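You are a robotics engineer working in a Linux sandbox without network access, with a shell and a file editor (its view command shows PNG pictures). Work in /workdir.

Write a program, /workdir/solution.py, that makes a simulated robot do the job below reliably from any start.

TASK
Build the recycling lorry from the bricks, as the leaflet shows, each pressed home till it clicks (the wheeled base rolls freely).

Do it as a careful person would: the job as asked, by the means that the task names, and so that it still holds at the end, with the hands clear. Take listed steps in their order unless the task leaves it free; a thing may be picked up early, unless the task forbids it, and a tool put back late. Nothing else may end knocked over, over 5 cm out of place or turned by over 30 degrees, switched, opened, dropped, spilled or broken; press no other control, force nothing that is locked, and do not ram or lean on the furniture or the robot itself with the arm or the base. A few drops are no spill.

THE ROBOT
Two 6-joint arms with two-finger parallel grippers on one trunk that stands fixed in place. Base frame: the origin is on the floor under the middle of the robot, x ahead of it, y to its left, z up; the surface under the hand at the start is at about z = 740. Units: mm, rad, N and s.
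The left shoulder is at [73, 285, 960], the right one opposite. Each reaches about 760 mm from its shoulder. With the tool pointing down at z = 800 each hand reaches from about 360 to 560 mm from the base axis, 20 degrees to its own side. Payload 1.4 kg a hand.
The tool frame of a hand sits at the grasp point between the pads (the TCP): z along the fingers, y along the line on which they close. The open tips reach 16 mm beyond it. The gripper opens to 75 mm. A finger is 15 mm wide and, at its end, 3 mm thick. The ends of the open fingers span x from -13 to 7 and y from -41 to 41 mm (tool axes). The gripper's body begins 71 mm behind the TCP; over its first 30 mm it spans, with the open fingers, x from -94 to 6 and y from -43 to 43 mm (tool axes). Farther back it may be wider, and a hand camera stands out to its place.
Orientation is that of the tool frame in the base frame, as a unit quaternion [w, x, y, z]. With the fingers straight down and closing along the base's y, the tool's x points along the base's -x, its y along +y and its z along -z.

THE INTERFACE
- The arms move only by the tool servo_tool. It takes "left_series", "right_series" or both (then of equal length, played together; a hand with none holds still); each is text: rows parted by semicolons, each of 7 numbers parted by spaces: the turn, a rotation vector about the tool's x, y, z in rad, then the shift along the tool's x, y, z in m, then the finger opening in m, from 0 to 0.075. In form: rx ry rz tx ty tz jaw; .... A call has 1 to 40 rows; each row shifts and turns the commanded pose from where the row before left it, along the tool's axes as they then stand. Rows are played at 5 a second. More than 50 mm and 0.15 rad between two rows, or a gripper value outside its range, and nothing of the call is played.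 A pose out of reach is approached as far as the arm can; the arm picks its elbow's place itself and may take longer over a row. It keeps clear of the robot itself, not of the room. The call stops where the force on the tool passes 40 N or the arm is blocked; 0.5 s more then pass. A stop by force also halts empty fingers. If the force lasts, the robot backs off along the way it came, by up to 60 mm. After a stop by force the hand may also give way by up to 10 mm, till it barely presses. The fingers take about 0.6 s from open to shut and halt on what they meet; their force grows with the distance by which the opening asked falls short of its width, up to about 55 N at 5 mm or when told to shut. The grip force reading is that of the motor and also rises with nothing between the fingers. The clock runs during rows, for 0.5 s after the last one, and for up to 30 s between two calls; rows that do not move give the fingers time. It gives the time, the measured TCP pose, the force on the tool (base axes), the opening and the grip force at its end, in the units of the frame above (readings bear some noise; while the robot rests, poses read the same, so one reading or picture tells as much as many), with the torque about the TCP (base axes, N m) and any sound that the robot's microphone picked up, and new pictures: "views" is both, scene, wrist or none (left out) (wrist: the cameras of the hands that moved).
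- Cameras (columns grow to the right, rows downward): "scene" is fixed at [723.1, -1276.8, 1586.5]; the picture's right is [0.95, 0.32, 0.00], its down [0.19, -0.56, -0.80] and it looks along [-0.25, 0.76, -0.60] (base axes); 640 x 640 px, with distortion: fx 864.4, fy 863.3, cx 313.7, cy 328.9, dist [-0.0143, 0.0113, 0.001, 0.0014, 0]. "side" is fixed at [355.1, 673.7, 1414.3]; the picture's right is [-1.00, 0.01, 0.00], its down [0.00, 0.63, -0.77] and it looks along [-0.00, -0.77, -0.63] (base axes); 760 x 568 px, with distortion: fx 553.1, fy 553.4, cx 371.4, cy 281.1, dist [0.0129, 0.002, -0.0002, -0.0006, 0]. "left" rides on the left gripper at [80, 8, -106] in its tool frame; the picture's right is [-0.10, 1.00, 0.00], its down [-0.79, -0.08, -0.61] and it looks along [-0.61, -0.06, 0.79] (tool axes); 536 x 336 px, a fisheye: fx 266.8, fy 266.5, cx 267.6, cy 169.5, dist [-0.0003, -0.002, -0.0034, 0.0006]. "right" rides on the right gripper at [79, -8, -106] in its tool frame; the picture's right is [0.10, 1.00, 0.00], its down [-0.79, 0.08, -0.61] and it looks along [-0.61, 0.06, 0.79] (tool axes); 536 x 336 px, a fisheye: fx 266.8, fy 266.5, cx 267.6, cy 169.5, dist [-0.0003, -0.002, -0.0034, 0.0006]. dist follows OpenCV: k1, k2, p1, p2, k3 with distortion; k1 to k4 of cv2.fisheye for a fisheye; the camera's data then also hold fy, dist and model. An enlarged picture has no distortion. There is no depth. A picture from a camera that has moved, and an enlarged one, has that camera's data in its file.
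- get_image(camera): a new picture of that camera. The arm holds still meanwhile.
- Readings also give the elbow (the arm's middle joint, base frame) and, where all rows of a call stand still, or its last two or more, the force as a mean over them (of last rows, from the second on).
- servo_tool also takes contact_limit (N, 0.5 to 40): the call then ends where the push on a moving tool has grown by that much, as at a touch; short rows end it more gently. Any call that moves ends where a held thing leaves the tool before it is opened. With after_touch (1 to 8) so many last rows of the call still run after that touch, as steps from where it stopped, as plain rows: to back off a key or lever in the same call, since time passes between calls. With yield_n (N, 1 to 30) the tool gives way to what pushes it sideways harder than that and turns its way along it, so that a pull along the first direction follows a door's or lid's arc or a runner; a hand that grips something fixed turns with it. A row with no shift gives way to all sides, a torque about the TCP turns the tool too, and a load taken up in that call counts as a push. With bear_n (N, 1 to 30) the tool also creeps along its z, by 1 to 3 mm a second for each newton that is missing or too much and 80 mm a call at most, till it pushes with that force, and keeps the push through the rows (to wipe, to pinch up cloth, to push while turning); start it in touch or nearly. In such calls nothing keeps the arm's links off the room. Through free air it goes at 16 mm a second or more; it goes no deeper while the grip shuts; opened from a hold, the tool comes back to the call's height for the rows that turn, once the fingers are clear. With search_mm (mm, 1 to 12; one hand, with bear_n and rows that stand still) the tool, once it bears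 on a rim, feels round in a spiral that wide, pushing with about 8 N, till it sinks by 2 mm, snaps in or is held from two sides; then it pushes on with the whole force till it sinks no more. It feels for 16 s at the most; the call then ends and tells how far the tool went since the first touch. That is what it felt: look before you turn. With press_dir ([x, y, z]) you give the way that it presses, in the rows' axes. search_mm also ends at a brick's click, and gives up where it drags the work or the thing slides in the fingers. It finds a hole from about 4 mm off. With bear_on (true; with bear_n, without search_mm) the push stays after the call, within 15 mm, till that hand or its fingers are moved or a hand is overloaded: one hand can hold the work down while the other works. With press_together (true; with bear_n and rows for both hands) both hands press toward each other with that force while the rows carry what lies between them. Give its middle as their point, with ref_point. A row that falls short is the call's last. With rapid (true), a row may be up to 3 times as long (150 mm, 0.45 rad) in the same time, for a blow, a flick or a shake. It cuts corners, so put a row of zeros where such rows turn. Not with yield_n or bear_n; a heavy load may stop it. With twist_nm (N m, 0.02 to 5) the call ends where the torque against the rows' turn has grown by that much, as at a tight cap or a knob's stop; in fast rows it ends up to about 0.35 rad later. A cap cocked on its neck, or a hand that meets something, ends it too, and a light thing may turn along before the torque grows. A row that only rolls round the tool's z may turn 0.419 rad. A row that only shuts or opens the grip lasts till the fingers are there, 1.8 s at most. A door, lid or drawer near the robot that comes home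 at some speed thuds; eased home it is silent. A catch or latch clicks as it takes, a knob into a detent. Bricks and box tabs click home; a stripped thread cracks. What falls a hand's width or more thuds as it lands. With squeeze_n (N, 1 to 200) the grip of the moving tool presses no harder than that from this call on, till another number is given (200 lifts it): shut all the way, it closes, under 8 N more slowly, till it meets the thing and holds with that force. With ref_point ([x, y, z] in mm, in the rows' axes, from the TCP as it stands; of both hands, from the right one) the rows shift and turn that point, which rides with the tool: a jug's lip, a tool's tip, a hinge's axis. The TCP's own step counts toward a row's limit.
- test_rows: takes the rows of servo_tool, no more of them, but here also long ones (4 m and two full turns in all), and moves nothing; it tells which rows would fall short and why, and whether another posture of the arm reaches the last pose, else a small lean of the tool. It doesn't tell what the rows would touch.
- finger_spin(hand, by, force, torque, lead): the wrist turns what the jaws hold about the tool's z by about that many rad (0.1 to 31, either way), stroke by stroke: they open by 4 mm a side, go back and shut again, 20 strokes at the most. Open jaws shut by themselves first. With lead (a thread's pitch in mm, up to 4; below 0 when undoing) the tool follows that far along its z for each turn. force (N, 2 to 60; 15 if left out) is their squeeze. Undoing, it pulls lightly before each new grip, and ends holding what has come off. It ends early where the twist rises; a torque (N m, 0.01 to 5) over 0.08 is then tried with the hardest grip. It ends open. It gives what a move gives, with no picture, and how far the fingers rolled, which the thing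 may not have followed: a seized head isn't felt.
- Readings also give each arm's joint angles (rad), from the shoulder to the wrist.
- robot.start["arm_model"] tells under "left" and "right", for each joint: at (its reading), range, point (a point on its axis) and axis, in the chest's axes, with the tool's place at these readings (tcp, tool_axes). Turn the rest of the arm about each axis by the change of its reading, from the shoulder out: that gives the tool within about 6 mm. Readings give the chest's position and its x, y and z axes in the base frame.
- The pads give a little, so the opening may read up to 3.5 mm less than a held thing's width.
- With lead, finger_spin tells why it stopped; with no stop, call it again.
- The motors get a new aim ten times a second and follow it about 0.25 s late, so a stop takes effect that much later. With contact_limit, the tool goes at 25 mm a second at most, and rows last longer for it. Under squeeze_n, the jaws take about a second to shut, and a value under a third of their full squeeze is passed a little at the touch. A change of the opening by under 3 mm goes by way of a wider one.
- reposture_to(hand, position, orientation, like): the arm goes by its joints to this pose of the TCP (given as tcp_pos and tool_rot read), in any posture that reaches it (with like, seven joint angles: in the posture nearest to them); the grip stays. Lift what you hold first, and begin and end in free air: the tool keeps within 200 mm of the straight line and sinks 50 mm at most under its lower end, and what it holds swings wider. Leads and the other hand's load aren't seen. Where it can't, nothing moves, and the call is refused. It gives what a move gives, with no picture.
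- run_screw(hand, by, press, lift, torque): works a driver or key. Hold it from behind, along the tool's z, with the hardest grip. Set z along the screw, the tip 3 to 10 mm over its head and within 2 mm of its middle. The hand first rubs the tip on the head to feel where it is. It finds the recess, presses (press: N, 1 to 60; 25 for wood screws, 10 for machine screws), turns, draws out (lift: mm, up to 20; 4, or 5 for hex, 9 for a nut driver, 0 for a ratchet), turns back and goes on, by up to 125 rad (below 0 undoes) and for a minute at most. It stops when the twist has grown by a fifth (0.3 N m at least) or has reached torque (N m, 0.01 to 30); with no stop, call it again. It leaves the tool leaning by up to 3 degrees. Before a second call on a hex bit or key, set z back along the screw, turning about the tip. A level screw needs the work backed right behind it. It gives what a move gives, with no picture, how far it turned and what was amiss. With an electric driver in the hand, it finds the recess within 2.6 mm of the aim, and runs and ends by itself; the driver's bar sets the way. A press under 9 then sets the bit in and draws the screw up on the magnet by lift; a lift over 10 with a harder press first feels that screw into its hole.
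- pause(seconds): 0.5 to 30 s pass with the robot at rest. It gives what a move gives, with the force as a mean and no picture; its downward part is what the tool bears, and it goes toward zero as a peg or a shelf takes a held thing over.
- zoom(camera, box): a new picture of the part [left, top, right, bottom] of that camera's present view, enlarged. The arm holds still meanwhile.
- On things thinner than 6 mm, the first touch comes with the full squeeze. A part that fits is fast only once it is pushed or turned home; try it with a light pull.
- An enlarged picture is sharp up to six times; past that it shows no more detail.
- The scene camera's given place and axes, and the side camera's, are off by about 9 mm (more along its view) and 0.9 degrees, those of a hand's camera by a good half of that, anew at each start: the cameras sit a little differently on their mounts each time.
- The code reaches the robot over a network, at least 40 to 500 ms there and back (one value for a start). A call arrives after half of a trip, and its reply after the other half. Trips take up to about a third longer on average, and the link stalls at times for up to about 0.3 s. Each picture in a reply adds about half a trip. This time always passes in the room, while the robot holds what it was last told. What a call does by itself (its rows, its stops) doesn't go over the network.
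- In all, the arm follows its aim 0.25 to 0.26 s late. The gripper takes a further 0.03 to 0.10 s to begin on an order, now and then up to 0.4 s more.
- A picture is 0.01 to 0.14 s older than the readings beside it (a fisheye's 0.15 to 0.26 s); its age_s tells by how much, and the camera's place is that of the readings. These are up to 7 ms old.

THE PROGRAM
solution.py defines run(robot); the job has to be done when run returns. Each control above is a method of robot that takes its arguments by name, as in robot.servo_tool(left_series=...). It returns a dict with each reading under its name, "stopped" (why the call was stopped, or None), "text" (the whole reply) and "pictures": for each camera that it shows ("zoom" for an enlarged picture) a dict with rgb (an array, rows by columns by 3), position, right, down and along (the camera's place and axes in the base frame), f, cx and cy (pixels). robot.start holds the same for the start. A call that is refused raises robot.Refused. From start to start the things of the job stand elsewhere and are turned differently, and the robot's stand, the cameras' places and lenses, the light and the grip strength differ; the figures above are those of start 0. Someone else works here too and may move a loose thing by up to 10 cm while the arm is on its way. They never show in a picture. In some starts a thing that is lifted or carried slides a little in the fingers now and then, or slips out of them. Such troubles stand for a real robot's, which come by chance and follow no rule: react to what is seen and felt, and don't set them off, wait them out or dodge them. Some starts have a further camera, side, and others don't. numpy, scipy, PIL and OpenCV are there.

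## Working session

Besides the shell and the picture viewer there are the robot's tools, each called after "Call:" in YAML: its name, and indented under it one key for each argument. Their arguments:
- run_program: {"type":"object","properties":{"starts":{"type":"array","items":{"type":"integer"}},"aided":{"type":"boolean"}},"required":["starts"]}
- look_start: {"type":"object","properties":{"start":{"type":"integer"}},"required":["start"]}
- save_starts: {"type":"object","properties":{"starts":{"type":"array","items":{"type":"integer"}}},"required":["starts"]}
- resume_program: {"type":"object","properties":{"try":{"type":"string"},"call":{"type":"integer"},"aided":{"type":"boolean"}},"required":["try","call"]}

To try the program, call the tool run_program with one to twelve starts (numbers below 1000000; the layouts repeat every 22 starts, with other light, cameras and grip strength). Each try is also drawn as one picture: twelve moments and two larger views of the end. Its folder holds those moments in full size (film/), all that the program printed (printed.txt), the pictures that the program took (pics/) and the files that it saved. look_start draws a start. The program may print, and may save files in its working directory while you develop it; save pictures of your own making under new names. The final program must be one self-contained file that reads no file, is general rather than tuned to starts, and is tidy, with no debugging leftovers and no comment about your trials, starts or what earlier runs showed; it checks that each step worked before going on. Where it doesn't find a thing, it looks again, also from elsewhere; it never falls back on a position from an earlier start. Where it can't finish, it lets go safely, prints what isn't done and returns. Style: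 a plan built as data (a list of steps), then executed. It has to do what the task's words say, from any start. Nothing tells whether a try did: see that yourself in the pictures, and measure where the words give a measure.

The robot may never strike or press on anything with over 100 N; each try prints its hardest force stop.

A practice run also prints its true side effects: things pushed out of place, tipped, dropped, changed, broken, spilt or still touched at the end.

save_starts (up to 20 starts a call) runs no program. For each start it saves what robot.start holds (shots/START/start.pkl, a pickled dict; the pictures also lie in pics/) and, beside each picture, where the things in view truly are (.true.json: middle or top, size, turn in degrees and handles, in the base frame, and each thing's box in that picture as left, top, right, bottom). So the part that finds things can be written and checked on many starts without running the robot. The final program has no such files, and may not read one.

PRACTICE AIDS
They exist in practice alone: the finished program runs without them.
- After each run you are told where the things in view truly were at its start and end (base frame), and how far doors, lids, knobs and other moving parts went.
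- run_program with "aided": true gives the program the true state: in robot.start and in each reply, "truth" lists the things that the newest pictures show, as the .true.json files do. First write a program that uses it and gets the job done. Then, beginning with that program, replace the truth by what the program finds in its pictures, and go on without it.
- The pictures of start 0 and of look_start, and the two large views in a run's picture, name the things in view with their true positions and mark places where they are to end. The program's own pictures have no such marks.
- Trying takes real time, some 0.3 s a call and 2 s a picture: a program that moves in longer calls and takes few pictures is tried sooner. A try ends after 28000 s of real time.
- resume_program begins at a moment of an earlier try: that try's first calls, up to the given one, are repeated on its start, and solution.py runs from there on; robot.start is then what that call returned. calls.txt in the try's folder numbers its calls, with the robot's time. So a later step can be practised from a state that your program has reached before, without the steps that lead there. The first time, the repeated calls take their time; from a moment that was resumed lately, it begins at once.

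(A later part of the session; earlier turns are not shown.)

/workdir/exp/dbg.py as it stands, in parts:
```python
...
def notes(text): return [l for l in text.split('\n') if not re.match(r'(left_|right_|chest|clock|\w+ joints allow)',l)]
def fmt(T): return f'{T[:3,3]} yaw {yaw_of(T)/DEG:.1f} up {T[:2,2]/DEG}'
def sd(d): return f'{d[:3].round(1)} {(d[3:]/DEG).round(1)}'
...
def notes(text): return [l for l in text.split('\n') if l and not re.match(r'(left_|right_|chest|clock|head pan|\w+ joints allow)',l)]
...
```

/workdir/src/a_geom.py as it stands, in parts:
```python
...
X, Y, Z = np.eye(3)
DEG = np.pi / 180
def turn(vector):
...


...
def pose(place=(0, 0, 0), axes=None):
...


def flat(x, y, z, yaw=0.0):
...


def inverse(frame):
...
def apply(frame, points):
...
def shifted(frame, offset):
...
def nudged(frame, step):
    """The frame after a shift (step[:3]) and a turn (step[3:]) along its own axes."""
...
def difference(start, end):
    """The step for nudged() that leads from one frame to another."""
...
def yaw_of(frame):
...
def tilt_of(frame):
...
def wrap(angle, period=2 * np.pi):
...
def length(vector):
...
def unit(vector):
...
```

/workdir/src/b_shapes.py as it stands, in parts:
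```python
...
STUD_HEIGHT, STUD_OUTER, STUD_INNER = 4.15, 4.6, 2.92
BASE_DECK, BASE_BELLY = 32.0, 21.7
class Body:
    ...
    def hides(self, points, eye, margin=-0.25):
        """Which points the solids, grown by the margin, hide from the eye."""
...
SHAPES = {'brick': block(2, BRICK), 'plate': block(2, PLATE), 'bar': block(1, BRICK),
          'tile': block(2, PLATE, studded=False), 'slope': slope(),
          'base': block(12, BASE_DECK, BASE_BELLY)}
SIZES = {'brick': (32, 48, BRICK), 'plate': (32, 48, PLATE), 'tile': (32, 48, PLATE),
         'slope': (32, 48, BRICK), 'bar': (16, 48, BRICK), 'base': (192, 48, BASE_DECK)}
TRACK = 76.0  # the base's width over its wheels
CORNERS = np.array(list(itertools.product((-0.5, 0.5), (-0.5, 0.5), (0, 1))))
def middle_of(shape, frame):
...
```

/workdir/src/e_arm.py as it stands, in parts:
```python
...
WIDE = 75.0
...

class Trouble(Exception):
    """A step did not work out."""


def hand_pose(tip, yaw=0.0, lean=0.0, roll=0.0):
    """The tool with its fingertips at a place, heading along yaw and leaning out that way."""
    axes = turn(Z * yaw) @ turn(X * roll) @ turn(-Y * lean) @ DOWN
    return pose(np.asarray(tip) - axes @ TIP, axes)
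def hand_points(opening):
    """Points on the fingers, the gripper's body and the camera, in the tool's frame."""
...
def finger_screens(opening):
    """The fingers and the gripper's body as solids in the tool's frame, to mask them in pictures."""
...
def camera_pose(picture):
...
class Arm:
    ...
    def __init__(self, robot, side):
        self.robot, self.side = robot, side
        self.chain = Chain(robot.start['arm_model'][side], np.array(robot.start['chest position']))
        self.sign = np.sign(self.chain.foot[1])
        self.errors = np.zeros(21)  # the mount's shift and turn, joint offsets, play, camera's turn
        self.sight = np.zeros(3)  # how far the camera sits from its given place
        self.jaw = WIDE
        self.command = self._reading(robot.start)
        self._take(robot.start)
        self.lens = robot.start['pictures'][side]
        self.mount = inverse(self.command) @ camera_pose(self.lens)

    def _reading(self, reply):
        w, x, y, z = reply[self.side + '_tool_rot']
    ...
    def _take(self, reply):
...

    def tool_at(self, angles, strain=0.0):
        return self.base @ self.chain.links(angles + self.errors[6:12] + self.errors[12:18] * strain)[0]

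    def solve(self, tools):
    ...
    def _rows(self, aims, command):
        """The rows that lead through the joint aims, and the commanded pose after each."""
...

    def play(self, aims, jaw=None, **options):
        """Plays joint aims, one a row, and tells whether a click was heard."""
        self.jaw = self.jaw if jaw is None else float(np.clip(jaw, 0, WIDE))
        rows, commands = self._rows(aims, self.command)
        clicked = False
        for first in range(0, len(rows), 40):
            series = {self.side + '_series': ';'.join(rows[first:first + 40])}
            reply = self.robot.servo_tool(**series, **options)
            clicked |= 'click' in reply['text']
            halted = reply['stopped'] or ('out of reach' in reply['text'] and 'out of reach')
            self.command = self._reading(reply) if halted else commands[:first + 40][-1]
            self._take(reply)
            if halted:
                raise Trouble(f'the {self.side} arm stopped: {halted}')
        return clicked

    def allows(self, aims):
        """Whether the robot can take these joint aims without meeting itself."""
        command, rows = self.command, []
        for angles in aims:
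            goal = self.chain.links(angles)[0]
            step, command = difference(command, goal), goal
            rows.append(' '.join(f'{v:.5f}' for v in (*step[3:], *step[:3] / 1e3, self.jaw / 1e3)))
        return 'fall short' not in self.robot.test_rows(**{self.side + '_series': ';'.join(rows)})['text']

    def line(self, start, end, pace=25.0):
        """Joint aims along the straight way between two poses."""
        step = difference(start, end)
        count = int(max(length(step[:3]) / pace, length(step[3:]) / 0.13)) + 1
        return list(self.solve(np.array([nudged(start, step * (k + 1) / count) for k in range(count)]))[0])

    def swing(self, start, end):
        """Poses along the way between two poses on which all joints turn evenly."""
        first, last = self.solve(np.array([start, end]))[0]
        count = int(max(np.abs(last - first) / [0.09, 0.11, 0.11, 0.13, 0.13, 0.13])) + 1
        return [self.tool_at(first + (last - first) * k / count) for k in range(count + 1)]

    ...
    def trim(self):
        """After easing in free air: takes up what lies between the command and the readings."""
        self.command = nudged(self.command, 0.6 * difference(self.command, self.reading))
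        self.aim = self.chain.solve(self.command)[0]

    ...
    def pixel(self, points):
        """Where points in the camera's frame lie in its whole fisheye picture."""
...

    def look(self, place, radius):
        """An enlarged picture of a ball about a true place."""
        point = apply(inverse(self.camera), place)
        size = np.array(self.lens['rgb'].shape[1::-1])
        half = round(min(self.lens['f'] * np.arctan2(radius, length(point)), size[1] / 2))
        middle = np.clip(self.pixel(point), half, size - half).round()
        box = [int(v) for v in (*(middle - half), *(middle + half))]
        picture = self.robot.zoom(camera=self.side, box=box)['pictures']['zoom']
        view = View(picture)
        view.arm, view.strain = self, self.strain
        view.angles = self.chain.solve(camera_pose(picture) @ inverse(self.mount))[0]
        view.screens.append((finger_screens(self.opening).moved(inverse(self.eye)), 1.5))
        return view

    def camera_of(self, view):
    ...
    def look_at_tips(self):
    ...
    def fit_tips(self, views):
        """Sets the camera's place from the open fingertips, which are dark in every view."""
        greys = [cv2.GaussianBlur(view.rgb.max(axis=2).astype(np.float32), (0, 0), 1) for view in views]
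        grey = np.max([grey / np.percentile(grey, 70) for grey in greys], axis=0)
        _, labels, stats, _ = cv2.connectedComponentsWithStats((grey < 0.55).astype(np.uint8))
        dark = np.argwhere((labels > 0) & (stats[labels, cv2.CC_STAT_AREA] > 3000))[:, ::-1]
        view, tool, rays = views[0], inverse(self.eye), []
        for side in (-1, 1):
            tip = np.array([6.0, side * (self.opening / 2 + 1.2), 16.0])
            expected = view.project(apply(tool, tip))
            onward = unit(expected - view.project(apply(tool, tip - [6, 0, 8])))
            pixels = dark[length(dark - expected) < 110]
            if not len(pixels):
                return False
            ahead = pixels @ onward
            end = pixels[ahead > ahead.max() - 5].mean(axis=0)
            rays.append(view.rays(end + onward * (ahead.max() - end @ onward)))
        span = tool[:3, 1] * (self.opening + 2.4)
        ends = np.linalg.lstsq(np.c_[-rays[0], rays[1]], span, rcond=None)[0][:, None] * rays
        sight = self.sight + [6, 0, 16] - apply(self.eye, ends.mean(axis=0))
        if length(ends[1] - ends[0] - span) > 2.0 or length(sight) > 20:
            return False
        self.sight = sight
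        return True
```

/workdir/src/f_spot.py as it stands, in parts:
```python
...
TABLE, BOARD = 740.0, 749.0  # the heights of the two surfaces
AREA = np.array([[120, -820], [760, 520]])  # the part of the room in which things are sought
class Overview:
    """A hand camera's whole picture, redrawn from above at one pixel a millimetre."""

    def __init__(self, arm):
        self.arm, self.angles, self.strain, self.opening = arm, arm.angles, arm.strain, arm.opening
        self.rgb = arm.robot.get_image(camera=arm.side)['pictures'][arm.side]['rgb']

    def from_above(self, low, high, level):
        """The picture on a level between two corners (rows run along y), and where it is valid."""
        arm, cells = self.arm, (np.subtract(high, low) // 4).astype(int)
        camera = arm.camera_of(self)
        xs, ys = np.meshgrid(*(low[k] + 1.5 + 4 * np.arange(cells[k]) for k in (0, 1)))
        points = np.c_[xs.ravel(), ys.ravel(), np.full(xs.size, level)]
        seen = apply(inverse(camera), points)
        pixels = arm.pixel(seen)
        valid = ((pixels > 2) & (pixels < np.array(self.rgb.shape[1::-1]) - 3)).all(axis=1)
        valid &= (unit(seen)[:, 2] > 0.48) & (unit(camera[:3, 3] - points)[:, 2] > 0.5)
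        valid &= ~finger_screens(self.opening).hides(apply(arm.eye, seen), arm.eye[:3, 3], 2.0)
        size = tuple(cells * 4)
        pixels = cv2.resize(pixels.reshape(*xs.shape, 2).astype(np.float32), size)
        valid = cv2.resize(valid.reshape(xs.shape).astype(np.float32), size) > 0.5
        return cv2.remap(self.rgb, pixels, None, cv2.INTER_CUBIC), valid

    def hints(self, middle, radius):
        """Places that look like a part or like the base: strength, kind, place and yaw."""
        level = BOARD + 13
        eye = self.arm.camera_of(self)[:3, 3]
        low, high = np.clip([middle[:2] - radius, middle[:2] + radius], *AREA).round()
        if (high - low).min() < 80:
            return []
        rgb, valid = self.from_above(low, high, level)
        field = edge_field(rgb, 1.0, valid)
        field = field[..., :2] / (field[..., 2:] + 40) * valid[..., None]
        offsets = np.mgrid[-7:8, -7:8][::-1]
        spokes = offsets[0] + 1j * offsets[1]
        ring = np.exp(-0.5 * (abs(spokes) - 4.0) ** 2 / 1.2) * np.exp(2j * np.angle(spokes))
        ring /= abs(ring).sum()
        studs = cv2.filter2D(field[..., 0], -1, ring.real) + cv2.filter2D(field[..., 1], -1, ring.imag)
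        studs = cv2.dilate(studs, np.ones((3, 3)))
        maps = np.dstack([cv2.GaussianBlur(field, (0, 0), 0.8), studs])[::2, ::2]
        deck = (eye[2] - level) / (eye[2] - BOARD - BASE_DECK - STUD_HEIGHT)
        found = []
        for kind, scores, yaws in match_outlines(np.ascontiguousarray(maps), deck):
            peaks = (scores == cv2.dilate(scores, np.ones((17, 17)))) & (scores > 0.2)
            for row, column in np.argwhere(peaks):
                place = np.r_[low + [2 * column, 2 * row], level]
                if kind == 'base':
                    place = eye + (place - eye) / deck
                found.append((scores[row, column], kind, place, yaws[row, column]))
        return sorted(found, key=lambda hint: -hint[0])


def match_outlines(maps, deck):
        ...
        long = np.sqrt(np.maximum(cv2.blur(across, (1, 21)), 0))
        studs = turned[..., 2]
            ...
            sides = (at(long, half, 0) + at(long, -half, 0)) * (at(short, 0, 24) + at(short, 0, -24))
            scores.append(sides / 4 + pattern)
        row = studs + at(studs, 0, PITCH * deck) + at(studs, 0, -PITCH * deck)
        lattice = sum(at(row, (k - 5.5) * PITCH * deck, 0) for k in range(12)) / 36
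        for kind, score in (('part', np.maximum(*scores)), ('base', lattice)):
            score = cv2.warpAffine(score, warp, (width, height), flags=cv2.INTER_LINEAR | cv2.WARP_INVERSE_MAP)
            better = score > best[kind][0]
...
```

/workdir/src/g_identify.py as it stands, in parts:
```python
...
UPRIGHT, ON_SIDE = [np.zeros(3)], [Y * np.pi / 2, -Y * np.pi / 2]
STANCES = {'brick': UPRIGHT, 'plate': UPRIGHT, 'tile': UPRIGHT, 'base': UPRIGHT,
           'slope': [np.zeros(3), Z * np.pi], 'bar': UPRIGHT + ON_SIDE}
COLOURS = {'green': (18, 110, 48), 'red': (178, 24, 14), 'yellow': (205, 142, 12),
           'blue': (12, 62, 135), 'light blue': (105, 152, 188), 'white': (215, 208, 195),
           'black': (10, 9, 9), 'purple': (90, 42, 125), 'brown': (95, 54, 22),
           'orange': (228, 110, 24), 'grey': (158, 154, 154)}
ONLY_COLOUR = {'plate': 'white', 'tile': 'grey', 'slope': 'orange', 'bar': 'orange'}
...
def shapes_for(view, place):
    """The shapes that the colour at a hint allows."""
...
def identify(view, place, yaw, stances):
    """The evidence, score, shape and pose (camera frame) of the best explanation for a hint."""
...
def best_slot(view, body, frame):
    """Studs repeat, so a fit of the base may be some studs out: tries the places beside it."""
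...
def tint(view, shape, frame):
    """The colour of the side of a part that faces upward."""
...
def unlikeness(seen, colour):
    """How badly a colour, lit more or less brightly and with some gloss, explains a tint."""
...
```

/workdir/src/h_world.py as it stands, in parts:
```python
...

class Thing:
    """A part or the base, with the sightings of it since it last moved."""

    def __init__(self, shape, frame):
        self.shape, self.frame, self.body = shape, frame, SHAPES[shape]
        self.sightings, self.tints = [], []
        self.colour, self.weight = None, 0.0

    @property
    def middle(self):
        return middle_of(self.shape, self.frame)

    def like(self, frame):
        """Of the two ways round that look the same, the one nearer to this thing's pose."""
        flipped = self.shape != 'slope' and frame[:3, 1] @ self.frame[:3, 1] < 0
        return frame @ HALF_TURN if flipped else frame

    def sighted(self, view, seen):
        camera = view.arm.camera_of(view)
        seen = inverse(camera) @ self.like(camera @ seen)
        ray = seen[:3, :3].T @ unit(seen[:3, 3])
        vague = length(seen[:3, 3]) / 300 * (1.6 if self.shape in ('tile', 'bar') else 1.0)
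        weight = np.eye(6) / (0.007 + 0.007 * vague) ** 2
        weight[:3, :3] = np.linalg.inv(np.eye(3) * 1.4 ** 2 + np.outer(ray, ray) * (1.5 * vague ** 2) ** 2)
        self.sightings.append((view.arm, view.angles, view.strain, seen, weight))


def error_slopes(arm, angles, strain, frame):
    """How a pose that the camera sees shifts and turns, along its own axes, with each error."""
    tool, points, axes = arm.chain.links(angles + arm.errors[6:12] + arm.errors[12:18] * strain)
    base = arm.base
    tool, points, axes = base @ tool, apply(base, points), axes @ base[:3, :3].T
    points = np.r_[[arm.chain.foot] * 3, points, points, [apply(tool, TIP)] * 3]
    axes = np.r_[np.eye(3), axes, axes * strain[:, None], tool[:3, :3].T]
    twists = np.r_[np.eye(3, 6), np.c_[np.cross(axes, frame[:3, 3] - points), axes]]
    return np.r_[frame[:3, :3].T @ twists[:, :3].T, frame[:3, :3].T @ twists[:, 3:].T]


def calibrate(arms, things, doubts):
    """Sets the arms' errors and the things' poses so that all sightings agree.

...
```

```bash
cd /workdir && python3 - <<'EOF'
s=open('src/e_arm.py').read()
s=s.replace('''        self.jaw = WIDE
        self.command = self._reading(robot.start)
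''','''        self.jaw, self.clicked, self.trims = WIDE, False, 0
        self.command = self._reading(robot.start)
''')
s=s.replace('''        self.mount = inverse(self.command) @ camera_pose(self.lens)
''','''        self.mount = inverse(self.command) @ camera_pose(self.lens)
        self._map_sight()
''')
a=s.index("    def play(self"); b=s.index("    def allows")
s=s[:a]+'''    def play(self, aims, jaw=None, **options):
        """Plays joint aims, one a row; `clicked` then tells whether a click was heard."""
        self.jaw = self.jaw if jaw is None else float(np.clip(jaw, 0, WIDE))
        rows, commands = self._rows(aims, self.command)
        self.clicked = False
        for first in range(0, len(rows), 40):
            series = {self.side + '_series': ';'.join(rows[first:first + 40])}
            reply = self.robot.servo_tool(**series, **options)
            if notes(reply['text']): note('    robot:', notes(reply['text']))  #DBG
            self.clicked |= 'click' in reply['text']
            halted = reply['stopped'] or ('out of reach' in reply['text'] and 'out of reach')
            self.command = self._reading(reply) if halted else commands[:first + 40][-1]
            self._take(reply)
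            if halted:
                self.trims = 0
                raise Trouble(f'the {self.side} arm stopped: {halted}')

'''+s[b:]
a=s.index("    def line(self"); b=s.index("    def swing")
s=s[:a]+s[b:]
s=s.replace('''        self.command = nudged(self.command, 0.6 * difference(self.command, self.reading))
''','''        self.trims += 1
        share = max(1 / (self.trims + 0.5), 0.1)
        note('    trim', sd(difference(self.command, self.reading)))  #DBG
        self.command = nudged(self.command, share * difference(self.command, self.reading))
''')
s=s.replace('''    def look(self, place, radius):''','''    def _map_sight(self):
        """Notes for every fourth pixel how far (rad) it is from the open hand or the picture's rim."""
        rows, columns = np.indices(np.array(self.lens['rgb'].shape[:2]) // 4) * 4 + 2
        spokes = (np.dstack([columns, rows]).reshape(-1, 2) - [self.lens['cx'], self.lens['cy']]) / self.lens['f']
        rays = np.c_[unit(spokes) * np.sin(length(spokes))[:, None], np.cos(length(spokes))]
        free = ~finger_screens(WIDE).hides(apply(self.eye, 400 * rays), self.eye[:3, 3], 2.0)
        free = (free & (rays[:, 2] > 0.5)).reshape(rows.shape).astype(np.uint8)
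        self._sight_map = cv2.distanceTransform(np.pad(free, 1), cv2.DIST_L2, 5) * 4 / self.lens['f']

    def sees(self, points):
        """For points in the camera's frame: the radius (mm) about each that the open hand leaves in view."""
        cells = np.clip(self.pixel(points) // 4 + 1, 0, np.array(self._sight_map.shape[::-1]) - 1).astype(int)
        return self._sight_map[cells[..., 1], cells[..., 0]] * length(points)

    def look(self, place, radius):''')
s=s.replace('''        self.sight = sight
        return True''','''        self.sight = sight
        self._map_sight()
        return True''')
s=s.replace('''    def tool_at(self''','''    @property
    def aimed(self):
        return self.tool_at(self.aim)

    def tool_at(self''')
s=s.replace('''class Trouble(Exception):
    """A step did not work out."""
''','''class Trouble(Exception):
    """A step did not work out."""


class Missing(Trouble):
    """A thing is not where it was thought to be."""
''')
open('src/e_arm.py','w').write(s)

s=open('src/f_spot.py').read()
a=s.index("    def __init__(self, arm):"); b=s.index("    def hints(")
s=s[:a]+'''    def __init__(self, arm):
        self.arm, self.angles, self.strain = arm, arm.angles, arm.strain
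        self.rgb = arm.robot.get_image(camera=arm.side)['pictures'][arm.side]['rgb']

    def from_above(self, low, high, level, scale=4):
        """The picture on a level between two corners (rows run along y), and where it is valid.

        It has so many pixels to 4 mm."""
        cells, camera = (np.subtract(high, low) // 4).astype(int), self.arm.camera_of(self)
        xs, ys = np.meshgrid(*(low[k] + 1.5 + 4 * np.arange(cells[k]) for k in (0, 1)))
        points = np.dstack([xs, ys, np.full(xs.shape, level)])
        seen = apply(inverse(camera), points)
        valid = (self.arm.sees(seen) > 0) & (unit(camera[:3, 3] - points)[..., 2] > 0.5)
        pixels = cv2.resize(self.arm.pixel(seen).astype(np.float32), tuple(cells * scale))
        valid = cv2.resize(valid.astype(np.float32), tuple(cells * scale)) > 0.5
        return cv2.remap(self.rgb, pixels, None, cv2.INTER_CUBIC), valid

'''+s[b:]
s=s.replace("redrawn from above at one pixel a millimetre","to be redrawn from above")
s=s.replace('''            scores.append(sides / 4 + pattern)
''','''            scores.append(sides / 4 + pattern)
            if half == 16:
                plain = np.clip(1 - cv2.blur(turned[..., 3], (9, 17)) / 0.12, 0, 1)
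                scores[-1] += 0.7 * plain * sides / 4
''')
s=s.replace("maps = np.dstack([cv2.GaussianBlur(field, (0, 0), 0.8), studs])[::2, ::2]","maps = np.dstack([cv2.GaussianBlur(field, (0, 0), 0.8), studs, length(field)])[::2, ::2]")
open('src/f_spot.py','w').write(s)

s=open('src/h_world.py').read()
a=s.index("class Thing:"); b=s.index("    def like(")
s=s[:a]+'''class Thing:
    """A part or the base, with the sightings of it since it last moved."""

    def __init__(self, shape, frame):
        self.shape, self.frame, self.body = shape, frame, SHAPES[shape]
        self.sightings, self.tints, self.weight = [], [], 0.0
        self.load = []  # for the base: the shape and seat of each part on it

    @property
    def middle(self):
        return middle_of(self.shape, self.frame)

    @property
    def corners(self):
        return apply(self.frame, CORNERS * SIZES[self.shape])

    @property
    def upright(self):
        return self.frame[2, 2] > 0.8

    @property
    def colour(self):
        if self.shape != 'brick':
            return ONLY_COLOUR.get(self.shape, 'dark grey')
        return min((colour for colour in COLOURS if colour not in ('orange', 'grey')),
                   key=lambda colour: sum(np.log1p(unlikeness(seen, colour)) for seen in self.tints))

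    def resting(self):
        """A frame under its middle whose z is the thing's most upward axis, and its sizes in that."""
        up = self.frame[2, :3]
        z = np.eye(3)[abs(up).argmax()] * np.sign(up[abs(up).argmax()])
        y = Z if z[1] else Y
        axes = np.c_[np.cross(y, z), y, z]
        size = abs(axes.T) @ SIZES[self.shape]
        return pose(self.middle, self.frame[:3, :3] @ axes) @ pose(-Z * size[2] / 2), size

    def boxes(self):
        """Upright boxes that hold it: x, y, yaw, half length, half width and top."""
        frame, size = self.resting()
        yaw, studs = yaw_of(frame), STUD_HEIGHT * (self.shape != 'tile')
        grow = abs(frame[:2, 2] @ frame[:2, :2]) * size[2] / 2 + studs * (not self.upright) * X[:2]
        boxes = [(*self.middle[:2], yaw, *(size[:2] / 2 + grow), self.corners[:, 2].max() + studs * self.upright)]
        if self.shape == 'base':
            for end in (-1, 1):
                x, y, top = apply(frame, [end * 80, 0, BASE_DECK])
                boxes.append((x, y, yaw, 18, TRACK / 2, top))
        for shape, seat in self.load:
            boxes += Thing(shape, self.frame @ seat).boxes()
        return boxes

'''+s[b:]
s+='''

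def box_gap(points, box):
    """The distance from points to an upright box that reaches down to the table (below 0 inside)."""
    x, y, yaw, half_x, half_y, top = box
    local = (points - [x, y, top]) @ turn(Z * yaw)
    over = np.concatenate([abs(local[..., :2]) - [half_x, half_y], local[..., 2:]], axis=-1)
    return length(np.maximum(over, 0)) + np.minimum(over.max(axis=-1), 0)


class World:
    """What is known of the things, and of the board with its green mat."""

    def __init__(self, arms):
        self.arms = arms
        self.things, self.former, self.overviews = [], [], []
        self.mat = None  # a box, as in Thing.boxes
        self.near, self.far = 200.0, 460.0  # the mat's ends along x; cautious till it is seen

    @property
    def base(self):
        return max((t for t in self.things if t.shape == 'base'), key=lambda t: t.weight, default=None)

    def calibrate(self, doubts=(1,)):
        calibrate(self.arms, [thing for thing in self.things + self.former if thing.sightings], doubts)

    def moved(self, thing, frame):
        """Keeps a thing's old sightings for the calibration, and puts it elsewhere."""
        if len(thing.sightings) > 1:
            self.former.append(Thing(thing.shape, thing.frame))
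            self.former[-1].sightings = thing.sightings
        thing.frame, thing.sightings = frame, []

    def add(self, view, shape, seen, weight, colour):
        """Takes in a sighting, as of a known thing if one like it lies there."""
        frame = view.arm.camera_of(view) @ seen
        gate = 20 if view.arm.errors.any() else 45
        alike = [t for t in self.things if t.shape == shape and length(t.frame[:3, 3] - frame[:3, 3]) < gate
                 and length(difference(t.frame, t.like(frame))[3:]) < 0.17]
        thing = min(alike, key=lambda t: length(t.frame[:3, 3] - frame[:3, 3]), default=None)
        if thing is None:
            thing = Thing(shape, frame)
            self.things.append(thing)
        thing.sighted(view, seen)
        thing.tints.append(colour)
        thing.weight += weight

    def likely(self):
        """The things that lie where a thing can, without those that overlap a better founded one."""
        kept = []
        for thing in sorted(self.things, key=lambda t: (t is not self.base, -t.weight)):
            place = np.r_[thing.middle[:2], TABLE]
            if (TABLE - 7 < thing.corners[:, 2].min() < BOARD + 6 and place[0] < self.far + 25
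                    and all(box_gap(place, other.boxes()[0]) > 3 for other in kept)
                    and (thing.shape != 'base' or thing is self.base)):
                kept.append(thing)
        return kept

    def find_mat(self):
        """Finds the mat as the dull green patch in all overviews."""
        green = seen = 0
        for overview in self.overviews:
            rgb, valid = overview.from_above(*AREA, BOARD, 1)
            red, middle, blue = (rgb + 1.0).transpose(2, 0, 1)
            excess = 1 - (red + blue) / (2 * middle)
            green += valid & (excess > 0.09) & (excess < 0.4) & (abs(red - blue) < 0.35 * middle) & (middle > 45)
            seen += valid
        mask = cv2.morphologyEx((green > 0.45 * seen).astype(np.uint8), cv2.MORPH_OPEN, np.ones((5, 5)))
        count, labels, stats, _ = cv2.connectedComponentsWithStats(mask)
        large = [k for k in range(1, count) if stats[k, cv2.CC_STAT_AREA] > 150]
        if large:
            cells = np.argwhere(np.isin(labels, large))[:, ::-1] * 4 + AREA[0] + 1.5
            (x, y), size, yaw = cv2.minAreaRect(cells.astype(np.float32))
            size = size if abs(wrap(yaw, 180)) < 45 else size[::-1]
            self.mat = (x, y, wrap(yaw, 90) * DEG, size[0] / 2, size[1] / 2, BOARD)
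            self.near, self.far = cells[:, 0].min(), max(cells[:, 0].max(), 460.0)

    # ---- room to move

    def on_mat(self, points):
        """How far inside the mat's edge points lie, seen from above."""
        return -box_gap(points * [1, 1, 0], self.mat)

    def ground(self, points):
        x, y, yaw, half_x, half_y, top = self.mat
        board = (x - 14 * np.cos(yaw), y - 14 * np.sin(yaw), yaw, half_x + 18, half_y + 4, top)
        return np.where(box_gap(points * [1, 1, 0], board) < 0, BOARD, TABLE)

    def beyond(self, points):
        """How far points reach toward the leaflet, which leans back behind the board."""
        return points[..., 0] - (self.far + 25 + 0.5 * (points[..., 2] - TABLE))

    def obstacles(self, without=()):
        """The boxes of the things, and that of the bins which stand left of the robot."""
        bins = (self.near - 350, 740, 0, 300, 300, 910)
        return [bins] + [box for thing in self.things if thing not in without for box in thing.boxes()]

    def gap(self, points, without=()):
        """For each set of points (the last axis but one) its least distance from anything, up to 40 mm."""
        gap = np.minimum(-0.9 * self.beyond(points), 40)
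        for box in self.obstacles(without):
            close = (points[..., 2] < box[5] + 40) & (abs(points[..., 1] - box[1]) < max(box[3:5]) * 1.5 + 40)
            gap[close] = np.minimum(gap[close], box_gap(points[close], box))
        return gap.min(axis=-1)

    def lift(self, points, without=(), margin=28.0):
        """For each set of points how far it must rise to pass over everything near it."""
        floor = np.full(points.shape[:-1], BOARD)
        for box in self.obstacles(without):
            floor = np.where(box_gap(points * [1, 1, 0], box) < 25, np.maximum(floor, box[5]), floor)
        return np.maximum(floor + margin - points[..., 2], 0).max(axis=-1)
'''
open('src/h_world.py','w').write(s)
EOF
cat > src/i_plan.py <<'EOF'


# ------------------------------------------------------------------ choosing grips, spots and ways

def carried(tools, points):
    """Points that ride with the tool, for each of many poses of it."""
    return points @ tools[:, :3, :3].transpose(0, 2, 1) + tools[:, None, :3, 3]


def awkwardness(world, arm, tools, opening, without=(), limit=9.0):
    """For each pose of the tool a cost: for joints near their ends and for things near the hand."""
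    room = arm.solve(tools)[1]
    cost = np.where(room > 0.04, (np.maximum(0.3 - room, 0) / 0.15) ** 2, np.inf)
    open_ = np.flatnonzero(cost < limit)
    for batch in np.array_split(open_, len(open_) // 200 + 1):
        points = carried(tools[batch], hand_points(opening))
        gap = world.gap(points, without)
        sunk = (world.ground(points) + 8 * (hand_points(opening)[:, 2] < -45) - points[..., 2]).max(axis=1)
        crowding = np.where(points[..., 2] < 930, 190 - points[..., 0], 0).max(axis=1)
        cost[batch] += ((np.maximum(5 - gap, 0) / 2.5) ** 2 + (np.maximum(sunk - 1, 0) / 2) ** 2
                        + (np.maximum(crowding, 0) / 40) ** 2)
    return cost


def grip(size, quarter=0, lean=12 * DEG, roll=0.0, along=0.0):
    """The tool's pose for holding a box of this size, and the width that lies between the fingers."""
    width, height = size[1 - quarter % 2], size[2]
    tip = 0.0 if height < 10 else min(5.0, height - 13) if height < 30 else height - 13
    tip = max(tip - 0.5 * width * abs(np.sin(roll)), (0.5 * width + 8) * abs(np.sin(roll)))
    along += 0.7 * (lean - 16 * DEG) * min(height - tip, 14)
    tool = hand_pose([along, 0, tip + 3.7 * abs(np.sin(lean))], 0, lean, roll)
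    return flat(0, 0, 0, quarter * np.pi / 2) @ tool, width


class Grip:
    """One way to take hold of a thing; `tool` is in the thing's own frame."""

    def __init__(self, arm, tool, width, opening, cost):
        self.arm, self.tool, self.width, self.opening, self.cost = arm, tool, width, opening, cost


def grips(world, arm, thing, building):
    """The ways in which an arm can take a thing, the best first; fewer will do for building."""
    frame, size = thing.resting()
    if building:
        choices = itertools.product((0, 2), (12, 4, 20, 26), (0,), (0,))
    elif thing.shape == 'base':
        choices = itertools.product((0, 2), (0, 12, 25, 35, 45), (0, -8, 8, -16, 16, -24, 24), (0, -45, 45))
    else:
        choices = itertools.product(range(4), (-24, -12, 0, 12, 24, 35, 45), (0, -10, 10, -20, 20), (0, -7, 7))
    tools, widths, costs = [], [], []
    for quarter, lean, roll, along in choices:
        tool, width = grip(size, quarter, lean * DEG, roll * DEG, along)
        if abs(along) < size[quarter % 2] / 2 - 6 and (size[2] > 10 or abs(roll) < 15):
            tools.append(tool)
            widths.append(width)
            costs.append(((lean - 12) / (12 if building else 35)) ** 2 + abs(roll) / 6 + 0.5 * (along != 0))
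    tools, widths, found = frame @ np.array(tools), np.array(widths), []
    for width, (slack, price) in itertools.product(set(widths), ((16, 0.0), (9, 0.5))):
        chosen = np.flatnonzero(widths == width)
        total = awkwardness(world, arm, tools[chosen], width + slack, [thing]) + np.take(costs, chosen) + price
        found += [Grip(arm, inverse(thing.frame) @ tools[k], width, width + slack, cost)
                  for k, cost in zip(chosen, total) if cost < 25]
    return sorted(found, key=lambda found: found.cost)


def spots(world, shape, without, spacing, yaws):
    """Level poses on the mat, and the room that a thing of this shape has about it at each."""
    half = np.array([96, TRACK / 2] if shape == 'base' else [20, 20])
    outline = np.array([(x, y, 5) for x in np.linspace(-half[0], half[0], 3 + int(half[0]) // 12)
                        for y in (-half[1], 0, half[1])])
    frames = np.array([flat(x, y, BOARD, yaw) for x in np.arange(world.near, world.far, spacing)
                       for y in np.arange(-600, 200, spacing) if np.hypot(x - 60, abs(y) - 300) < 600
                       for yaw in yaws])
    frames = frames[world.on_mat(carried(frames, outline)).min(axis=1) > 8]
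    batches = np.array_split(frames, len(frames) // 1000 + 1)
    return frames, np.concatenate([world.gap(carried(batch, outline), without) for batch in batches])


def stages(world, builder, thing, berth):
    """Poses at which a part may be put down for the builder to take, with their costs, the best first."""
    frames, room = spots(world, thing.shape, [thing], 18, [0.0])
    room = np.minimum(room, box_gap(frames[:, :3, 3] * [1, 1, 0], berth) - 35)
    reach = length(frames[:, :2, 3] - builder.chain.foot[:2])
    keep = (room > 12) & (reach < 570)
    turns = np.array([flat(0, 0, 0, yaw) for yaw in np.arange(12) * np.pi / 6])
    frames = (frames[keep, None] @ turns).reshape(-1, 4, 4)
    room, reach = np.repeat(room[keep], 12), np.repeat(reach[keep], 12)
    direct = np.min([awkwardness(world, builder, frames @ grip(SIZES[thing.shape], quarter)[0], 64, [thing], 3)
                     for quarter in (0, 2)], axis=0)
    cost = np.minimum(direct, 4 + np.maximum(reach - 450, 0) / 40) + ((40 - room) / 20) ** 2
    order = np.argsort(cost)
    return frames[order], cost[order]


def berths(world, builder):
    """Poses at which the lorry may be built, with their costs, the best first."""
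    base = world.base
    spares = [t for t in world.things if t.colour in ('purple', 'brown')]
    frames, room = spots(world, 'base', [base], 15, np.arange(-6, 7) * 8 * DEG + np.pi / 2)
    if tilt_of(base.frame) < 1.5 * DEG and world.on_mat(base.corners).min() > 12:
        here = flat(*base.frame[:2, 3], BOARD, yaw_of(base.frame))
        frames, room = np.r_[[here], frames], np.r_[40, room]
        room[0] = 40 + 1e-3
    spoke = frames[:, :2, 3] - builder.chain.foot[:2]
    skew = np.arcsin(np.clip((unit(spoke) * frames[:, :2, 0]).sum(axis=1), -1, 1))
    cost = (((length(spoke) - 365) / 50) ** 2 + (skew / 0.3) ** 2 + (spoke[:, 1] / 200) ** 2
            + (np.maximum(40 - room, 0) / 25) ** 2 + 2.0 * (room < 15) - 1.5 * (room > 40))
    for spare in spares:
        local = abs((spare.middle - frames[:, :3, 3])[:, None] @ frames[:, :3, :2])[:, 0]
        cost[(local < [96 + 45, TRACK / 2 + 45]).all(axis=1)] = np.inf
    order = np.argsort(cost)[:300]
    frames, cost = frames[order], cost[order]
    tools = np.array([flat(x, 0, z) @ grip(SIZES['brick'], quarter)[0]
                      for x in (-80, 80) for z in (32, 140) for quarter in (0, 2)])
    room = builder.solve((frames[:, None] @ tools).reshape(-1, 4, 4))[1].reshape(len(frames), -1)
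    cost = cost + (np.maximum(0.25 - room, 0) ** 2).mean(axis=1) / 0.1 ** 2
    order = np.argsort(cost)
    return frames[order], cost[order]


def releases(world, arm, thing, held, opening, targets, costs):
    """The best way to put a held thing down at one of the targets: cost, tool and target.

    It may be let go with a slant, from which it settles; one that lies on its head goes on its side."""
    size, corners = SIZES[thing.shape], CORNERS * SIZES[thing.shape]
    stance = np.eye(4)
    if held[2, 2] > 0.6:
        stance = pose(Z * size[0] / 2, turn(Y * np.pi / 2 * np.sign(held[2, 0]))) @ pose(-Z * size[2] / 2)
    closing, best = (stance @ inverse(held))[:3, 1], (np.inf, None, None)
    for slant in (0,) if thing.shape == 'base' else (0, -9, 9, -18, 18):
        frame = pose(axes=turn(closing * slant * DEG)) @ stance
        tips = apply(frame @ inverse(held), hand_points(arm.opening)[:8])
        frame = shifted(frame, -Z * min(apply(frame, corners)[:, 2].min(), tips[:, 2].min()))
        tools = targets @ frame @ inverse(held)
        room = arm.solve(tools)[1]
        total = costs + (slant / 12) ** 2 + (np.maximum(0.3 - room, 0) / 0.15) ** 2
        chosen = np.argsort(np.where(room > 0.04, total, np.inf))[:40]
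        total = costs[chosen] + (slant / 12) ** 2 + awkwardness(world, arm, tools[chosen], opening, [thing])
        if len(chosen) and total.min() < best[0]:
            k = chosen[total.argmin()]
            best = (total.min(), tools[k], targets[k] @ stance)
    return best


def way(world, arm, goal, load=None, without=()):
    """Joint aims from the arm's aim to a goal, passing over all things and short of the leaflet."""
    points = hand_points(max(arm.opening, 60)) if load is None else np.r_[hand_points(60), load]
    tools = np.array(arm.swing(arm.aimed, goal))
    if length(goal[:2, 3] - arm.aimed[:2, 3]) < 15 and len(tools) < 3:
        return list(arm.solve(tools[1:])[0])
    lift = world.lift(carried(tools, points), without)
    lift = np.array([(lift - 5 * np.maximum(abs(np.arange(len(lift)) - k) - 1, 0)).max() for k in range(len(lift))])
    tools[:, 2, 3] += lift
    tools[1:-1, 0, 3] -= np.maximum(world.beyond(carried(tools, points)).max(axis=1) + 10, 0)[1:-1]
    aims = list(arm.solve(tools)[0])
    return aims[:1] * (2 * (lift[0] > 3)) + aims[1:] + aims[-1:] * int(lift[-1] > 3) + [arm.solve(goal)[0]]
EOF
cat > src/j_survey.py <<'EOF'


# ------------------------------------------------------------------ looking over the table

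CELLS = np.array([(x, y, BOARD + 11) for x in range(190, 720, 20) for y in range(-720, 440, 20)], float)


class Scout:
    """Finds the things with the hand cameras."""

    def __init__(self, world):
        self.world = world
        self.working = None
        self.vantages = []  # arm, tool and the cells that it shows
        self.base_hint = None

    def park(self, arm):
        goal = hand_pose([290, 330, 965], 0.2) if arm.side == 'left' else hand_pose([240, -480, 965], -0.7)
        arm.play(way(self.world, arm, goal))

    def engage(self, arm):
        """Gives the room over the table to this arm."""
        if self.working is not arm:
            for other in self.world.arms:
                if other is not arm:
                    self.park(other)
            self.working = arm

    def prepare(self, arm):
        """Finds how the camera sits on the hand, and lists the poses to look from."""
        self.engage(arm)
        views = []
        for x, y in ((310, 290), (400, 220), (320, 130), (410, 310), (380, 150), (350, 330)):
            arm.play(way(self.world, arm, hand_pose([x, y if arm.sign > 0 else -y - 120, 925])), WIDE)
            views.append(arm.look_at_tips())
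            if len(views) > 2 and arm.fit_tips(views):
                break
        note('sight', arm.side, len(views), arm.sight)  #DBG
        places = itertools.product(range(240, 620, 45), range(-100, 380, 60) if arm.sign > 0 else range(-660, 120, 60),
                                   (890, 960), (-45, -15, 15, 45), (0, 18))
        tools = np.array([hand_pose([x, y, z], yaw * DEG, lean * DEG) for x, y, z, yaw, lean in places])
        tools = tools[(arm.solve(tools)[1] > 0.15) & (abs(apply(inverse(pose(arm.chain.foot)), tools[:, :3, 3])[:, 1]) < 400)]
        for tool in tools:
            camera = tool @ arm.eye
            seen = apply(inverse(camera), CELLS)
            steep = unit(camera[:3, 3] - CELLS)[:, 2]
            shown = (arm.sees(seen) > 32) & (unit(seen)[:, 2] > 0.62) & (steep > 0.6) & (length(seen) < 450)
            if camera[0, 3] > 150:
                self.vantages.append((arm, tool, (shown * np.minimum(steep / 0.8, 1) ** 2).astype(np.float16)))

    def visit(self, weights):
        """Goes to the pose that shows most of the weighted cells; gives its arm and what it shows."""
        worth = np.array([shown @ weights * (1.0 if arm is self.working else 0.6) for arm, _, shown in self.vantages])
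        for k in np.argsort(-worth)[:400]:
            arm, tool, shown = self.vantages[k]
            if worth[k] > 0 and self.world.gap(apply(tool, hand_points(WIDE))) > 22 and arm.allows([arm.solve(tool)[0]]):
                self.engage(arm)
                arm.play(way(self.world, arm, tool), WIDE)
                return arm, shown.astype(float)
        raise Trouble('no place is left to look from')

    def study(self, arm, stances=STANCES, enough=3):
        """Looks closely at whatever in the camera's picture may be a thing not yet seen so often."""
        world, overview = self.world, Overview(arm)
        world.overviews = world.overviews[-29:] + [overview]
        hints = overview.hints(arm.tool[:3, 3], 400)
        base = [hint for hint in hints if hint[1] == 'base' and hint[0] > 0.22][:1]
        budget, eye, fresh = 18, arm.camera[:3, 3], []
        for strength, kind, place, yaw in base + [hint for hint in hints if hint[1] == 'part' and hint[0] > 0.36]:
            ray = eye + np.outer(np.linspace(0.6, 1.05, 30), place - eye)
            known = [t for t in world.things if len(t.sightings) >= enough or (t.shape == 'base' and kind == 'part')]
            if (budget == 0 or place[0] > world.far + 60 or arm.sees(apply(inverse(arm.camera), place)) < 14
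                    or any(box_gap(ray, box).min() < 3 for thing in known + fresh for box in thing.boxes())):
                continue
            budget -= 1
            view = arm.look(place, 125 if kind == 'base' else 48)
            shapes = ['base'] if kind == 'base' else shapes_for(view, place)
            weight, score, shape, seen = identify(view, place, yaw, {shape: stances[shape] for shape in shapes})
            if shape is None:
                continue
            if kind == 'base':
                self.base_hint = place
                seen, score = best_slot(view, SHAPES['base'], seen)
            thing, colour = Thing(shape, arm.camera @ seen), tint(view, shape, seen)
            thing.tints.append(colour)
            whole = np.mean(arm.sees(apply(seen, CORNERS * SIZES[shape])) > 0) >= (1 if kind == 'base' else 0.75)
            good = whole and (score > 0.5 if kind == 'base' else score > 0.69 and unlikeness(colour, thing.colour) < 7)
            if score > 0.6: note('  study', round(float(strength), 2), shape, thing.colour, round(score, 2), round(weight), whole, good, fmt(thing.frame))  #DBG
            if good:
                world.add(view, shape, seen, max(weight, 10.0), colour)
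                fresh.append(thing)
        world.calibrate((8, 4, 2, 1) if len(world.overviews) < 20 else (1,))

    def explore(self, wanted, done, looks, **options):
        """Looks from one place after another over the wanted cells, till done() says that it will do."""
        shown = np.zeros(len(CELLS))
        for _ in range(looks):
            weights = wanted() * 0.25 ** shown
            arm, cells = self.visit(weights)
            note('look from', arm.side, fmt(arm.tool))  #DBG
            self.study(arm, **options)
            shown += cells
            if done(shown):
                return True
        return False

    def table(self):
        """The weights of the cells in which things may lie."""
        world = self.world
        weights = 1.0 * ((CELLS[:, 0] > world.near - 75) & (CELLS[:, 0] < world.far + 10))
        weights *= np.where((CELLS[:, 1] > -690) & (CELLS[:, 1] < 390), 1, 0.2)
        if world.base is None and self.base_hint is not None:
            weights += 8 * (length(CELLS - self.base_hint) < 110)
        return weights

    def survey(self, needs):
        """Finds all things; needs tells how many of each colour and shape there must be."""
        world = self.world

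        def lacking():
            found = [(thing.colour, thing.shape) for thing in world.likely()]
            return [kind for kind in set(needs) if found.count(kind) < needs.count(kind)]

        def done(shown):
            world.find_mat()
            unseen = self.table() @ (shown < 0.3) / self.table().sum()
            note('  lacking', lacking(), 'unseen', round(unseen, 2), 'mat', np.array(world.mat or 0))  #DBG
            return world.mat is not None and not lacking() and unseen < 0.1

        self.explore(self.table, done, 34)
        missing, world.things = lacking(), world.likely()
        world.calibrate((2, 1, 1))
        world.find_mat()
        if missing or world.mat is None:
            raise Trouble('not found: ' + (', '.join(' '.join(kind) for kind in missing) or 'the board'))

    def seek(self, thing):
        """Finds a thing again that has been moved or dropped."""
        world, place = self.world, thing.middle
        world.moved(thing, thing.frame)
        if thing in world.things:
            world.things.remove(thing)
        old = list(world.things)
        stances = {**STANCES, thing.shape: ANY_WAY} if thing.shape != 'base' else STANCES

        def found():
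            fresh = [t for t in world.likely() if t not in old and (t.shape, t.colour) == (thing.shape, thing.colour)]
            return min(fresh, key=lambda t: length(t.middle - place), default=None)

        def nearby():
            return self.table() * np.exp(-0.5 * (length(CELLS - place) / 90) ** 2)

        if not self.explore(nearby, lambda shown: found(), 5, stances=stances, enough=0):
            self.explore(self.table, lambda shown: found(), 16, stances=stances, enough=0)
        twin = found()
        world.things = [t for t in world.likely() if t is not twin and t not in old] + old
        if twin is None:
            raise Trouble(f'the {thing.colour} {thing.shape} is nowhere to be seen')
        thing.frame, thing.sightings = twin.frame, twin.sightings
        world.things.append(thing)
EOF
python3 - <<'EOF'
s=open('/workdir/src/g_identify.py').read()
s=s.replace("COLOURS = {","ANY_WAY = STANCES['slope'] + ON_SIDE + [X * np.pi / 2, -X * np.pi / 2, Y * np.pi]\nCOLOURS = {")
open('/workdir/src/g_identify.py','w').write(s)
EOF
```

```text
(no output)
```

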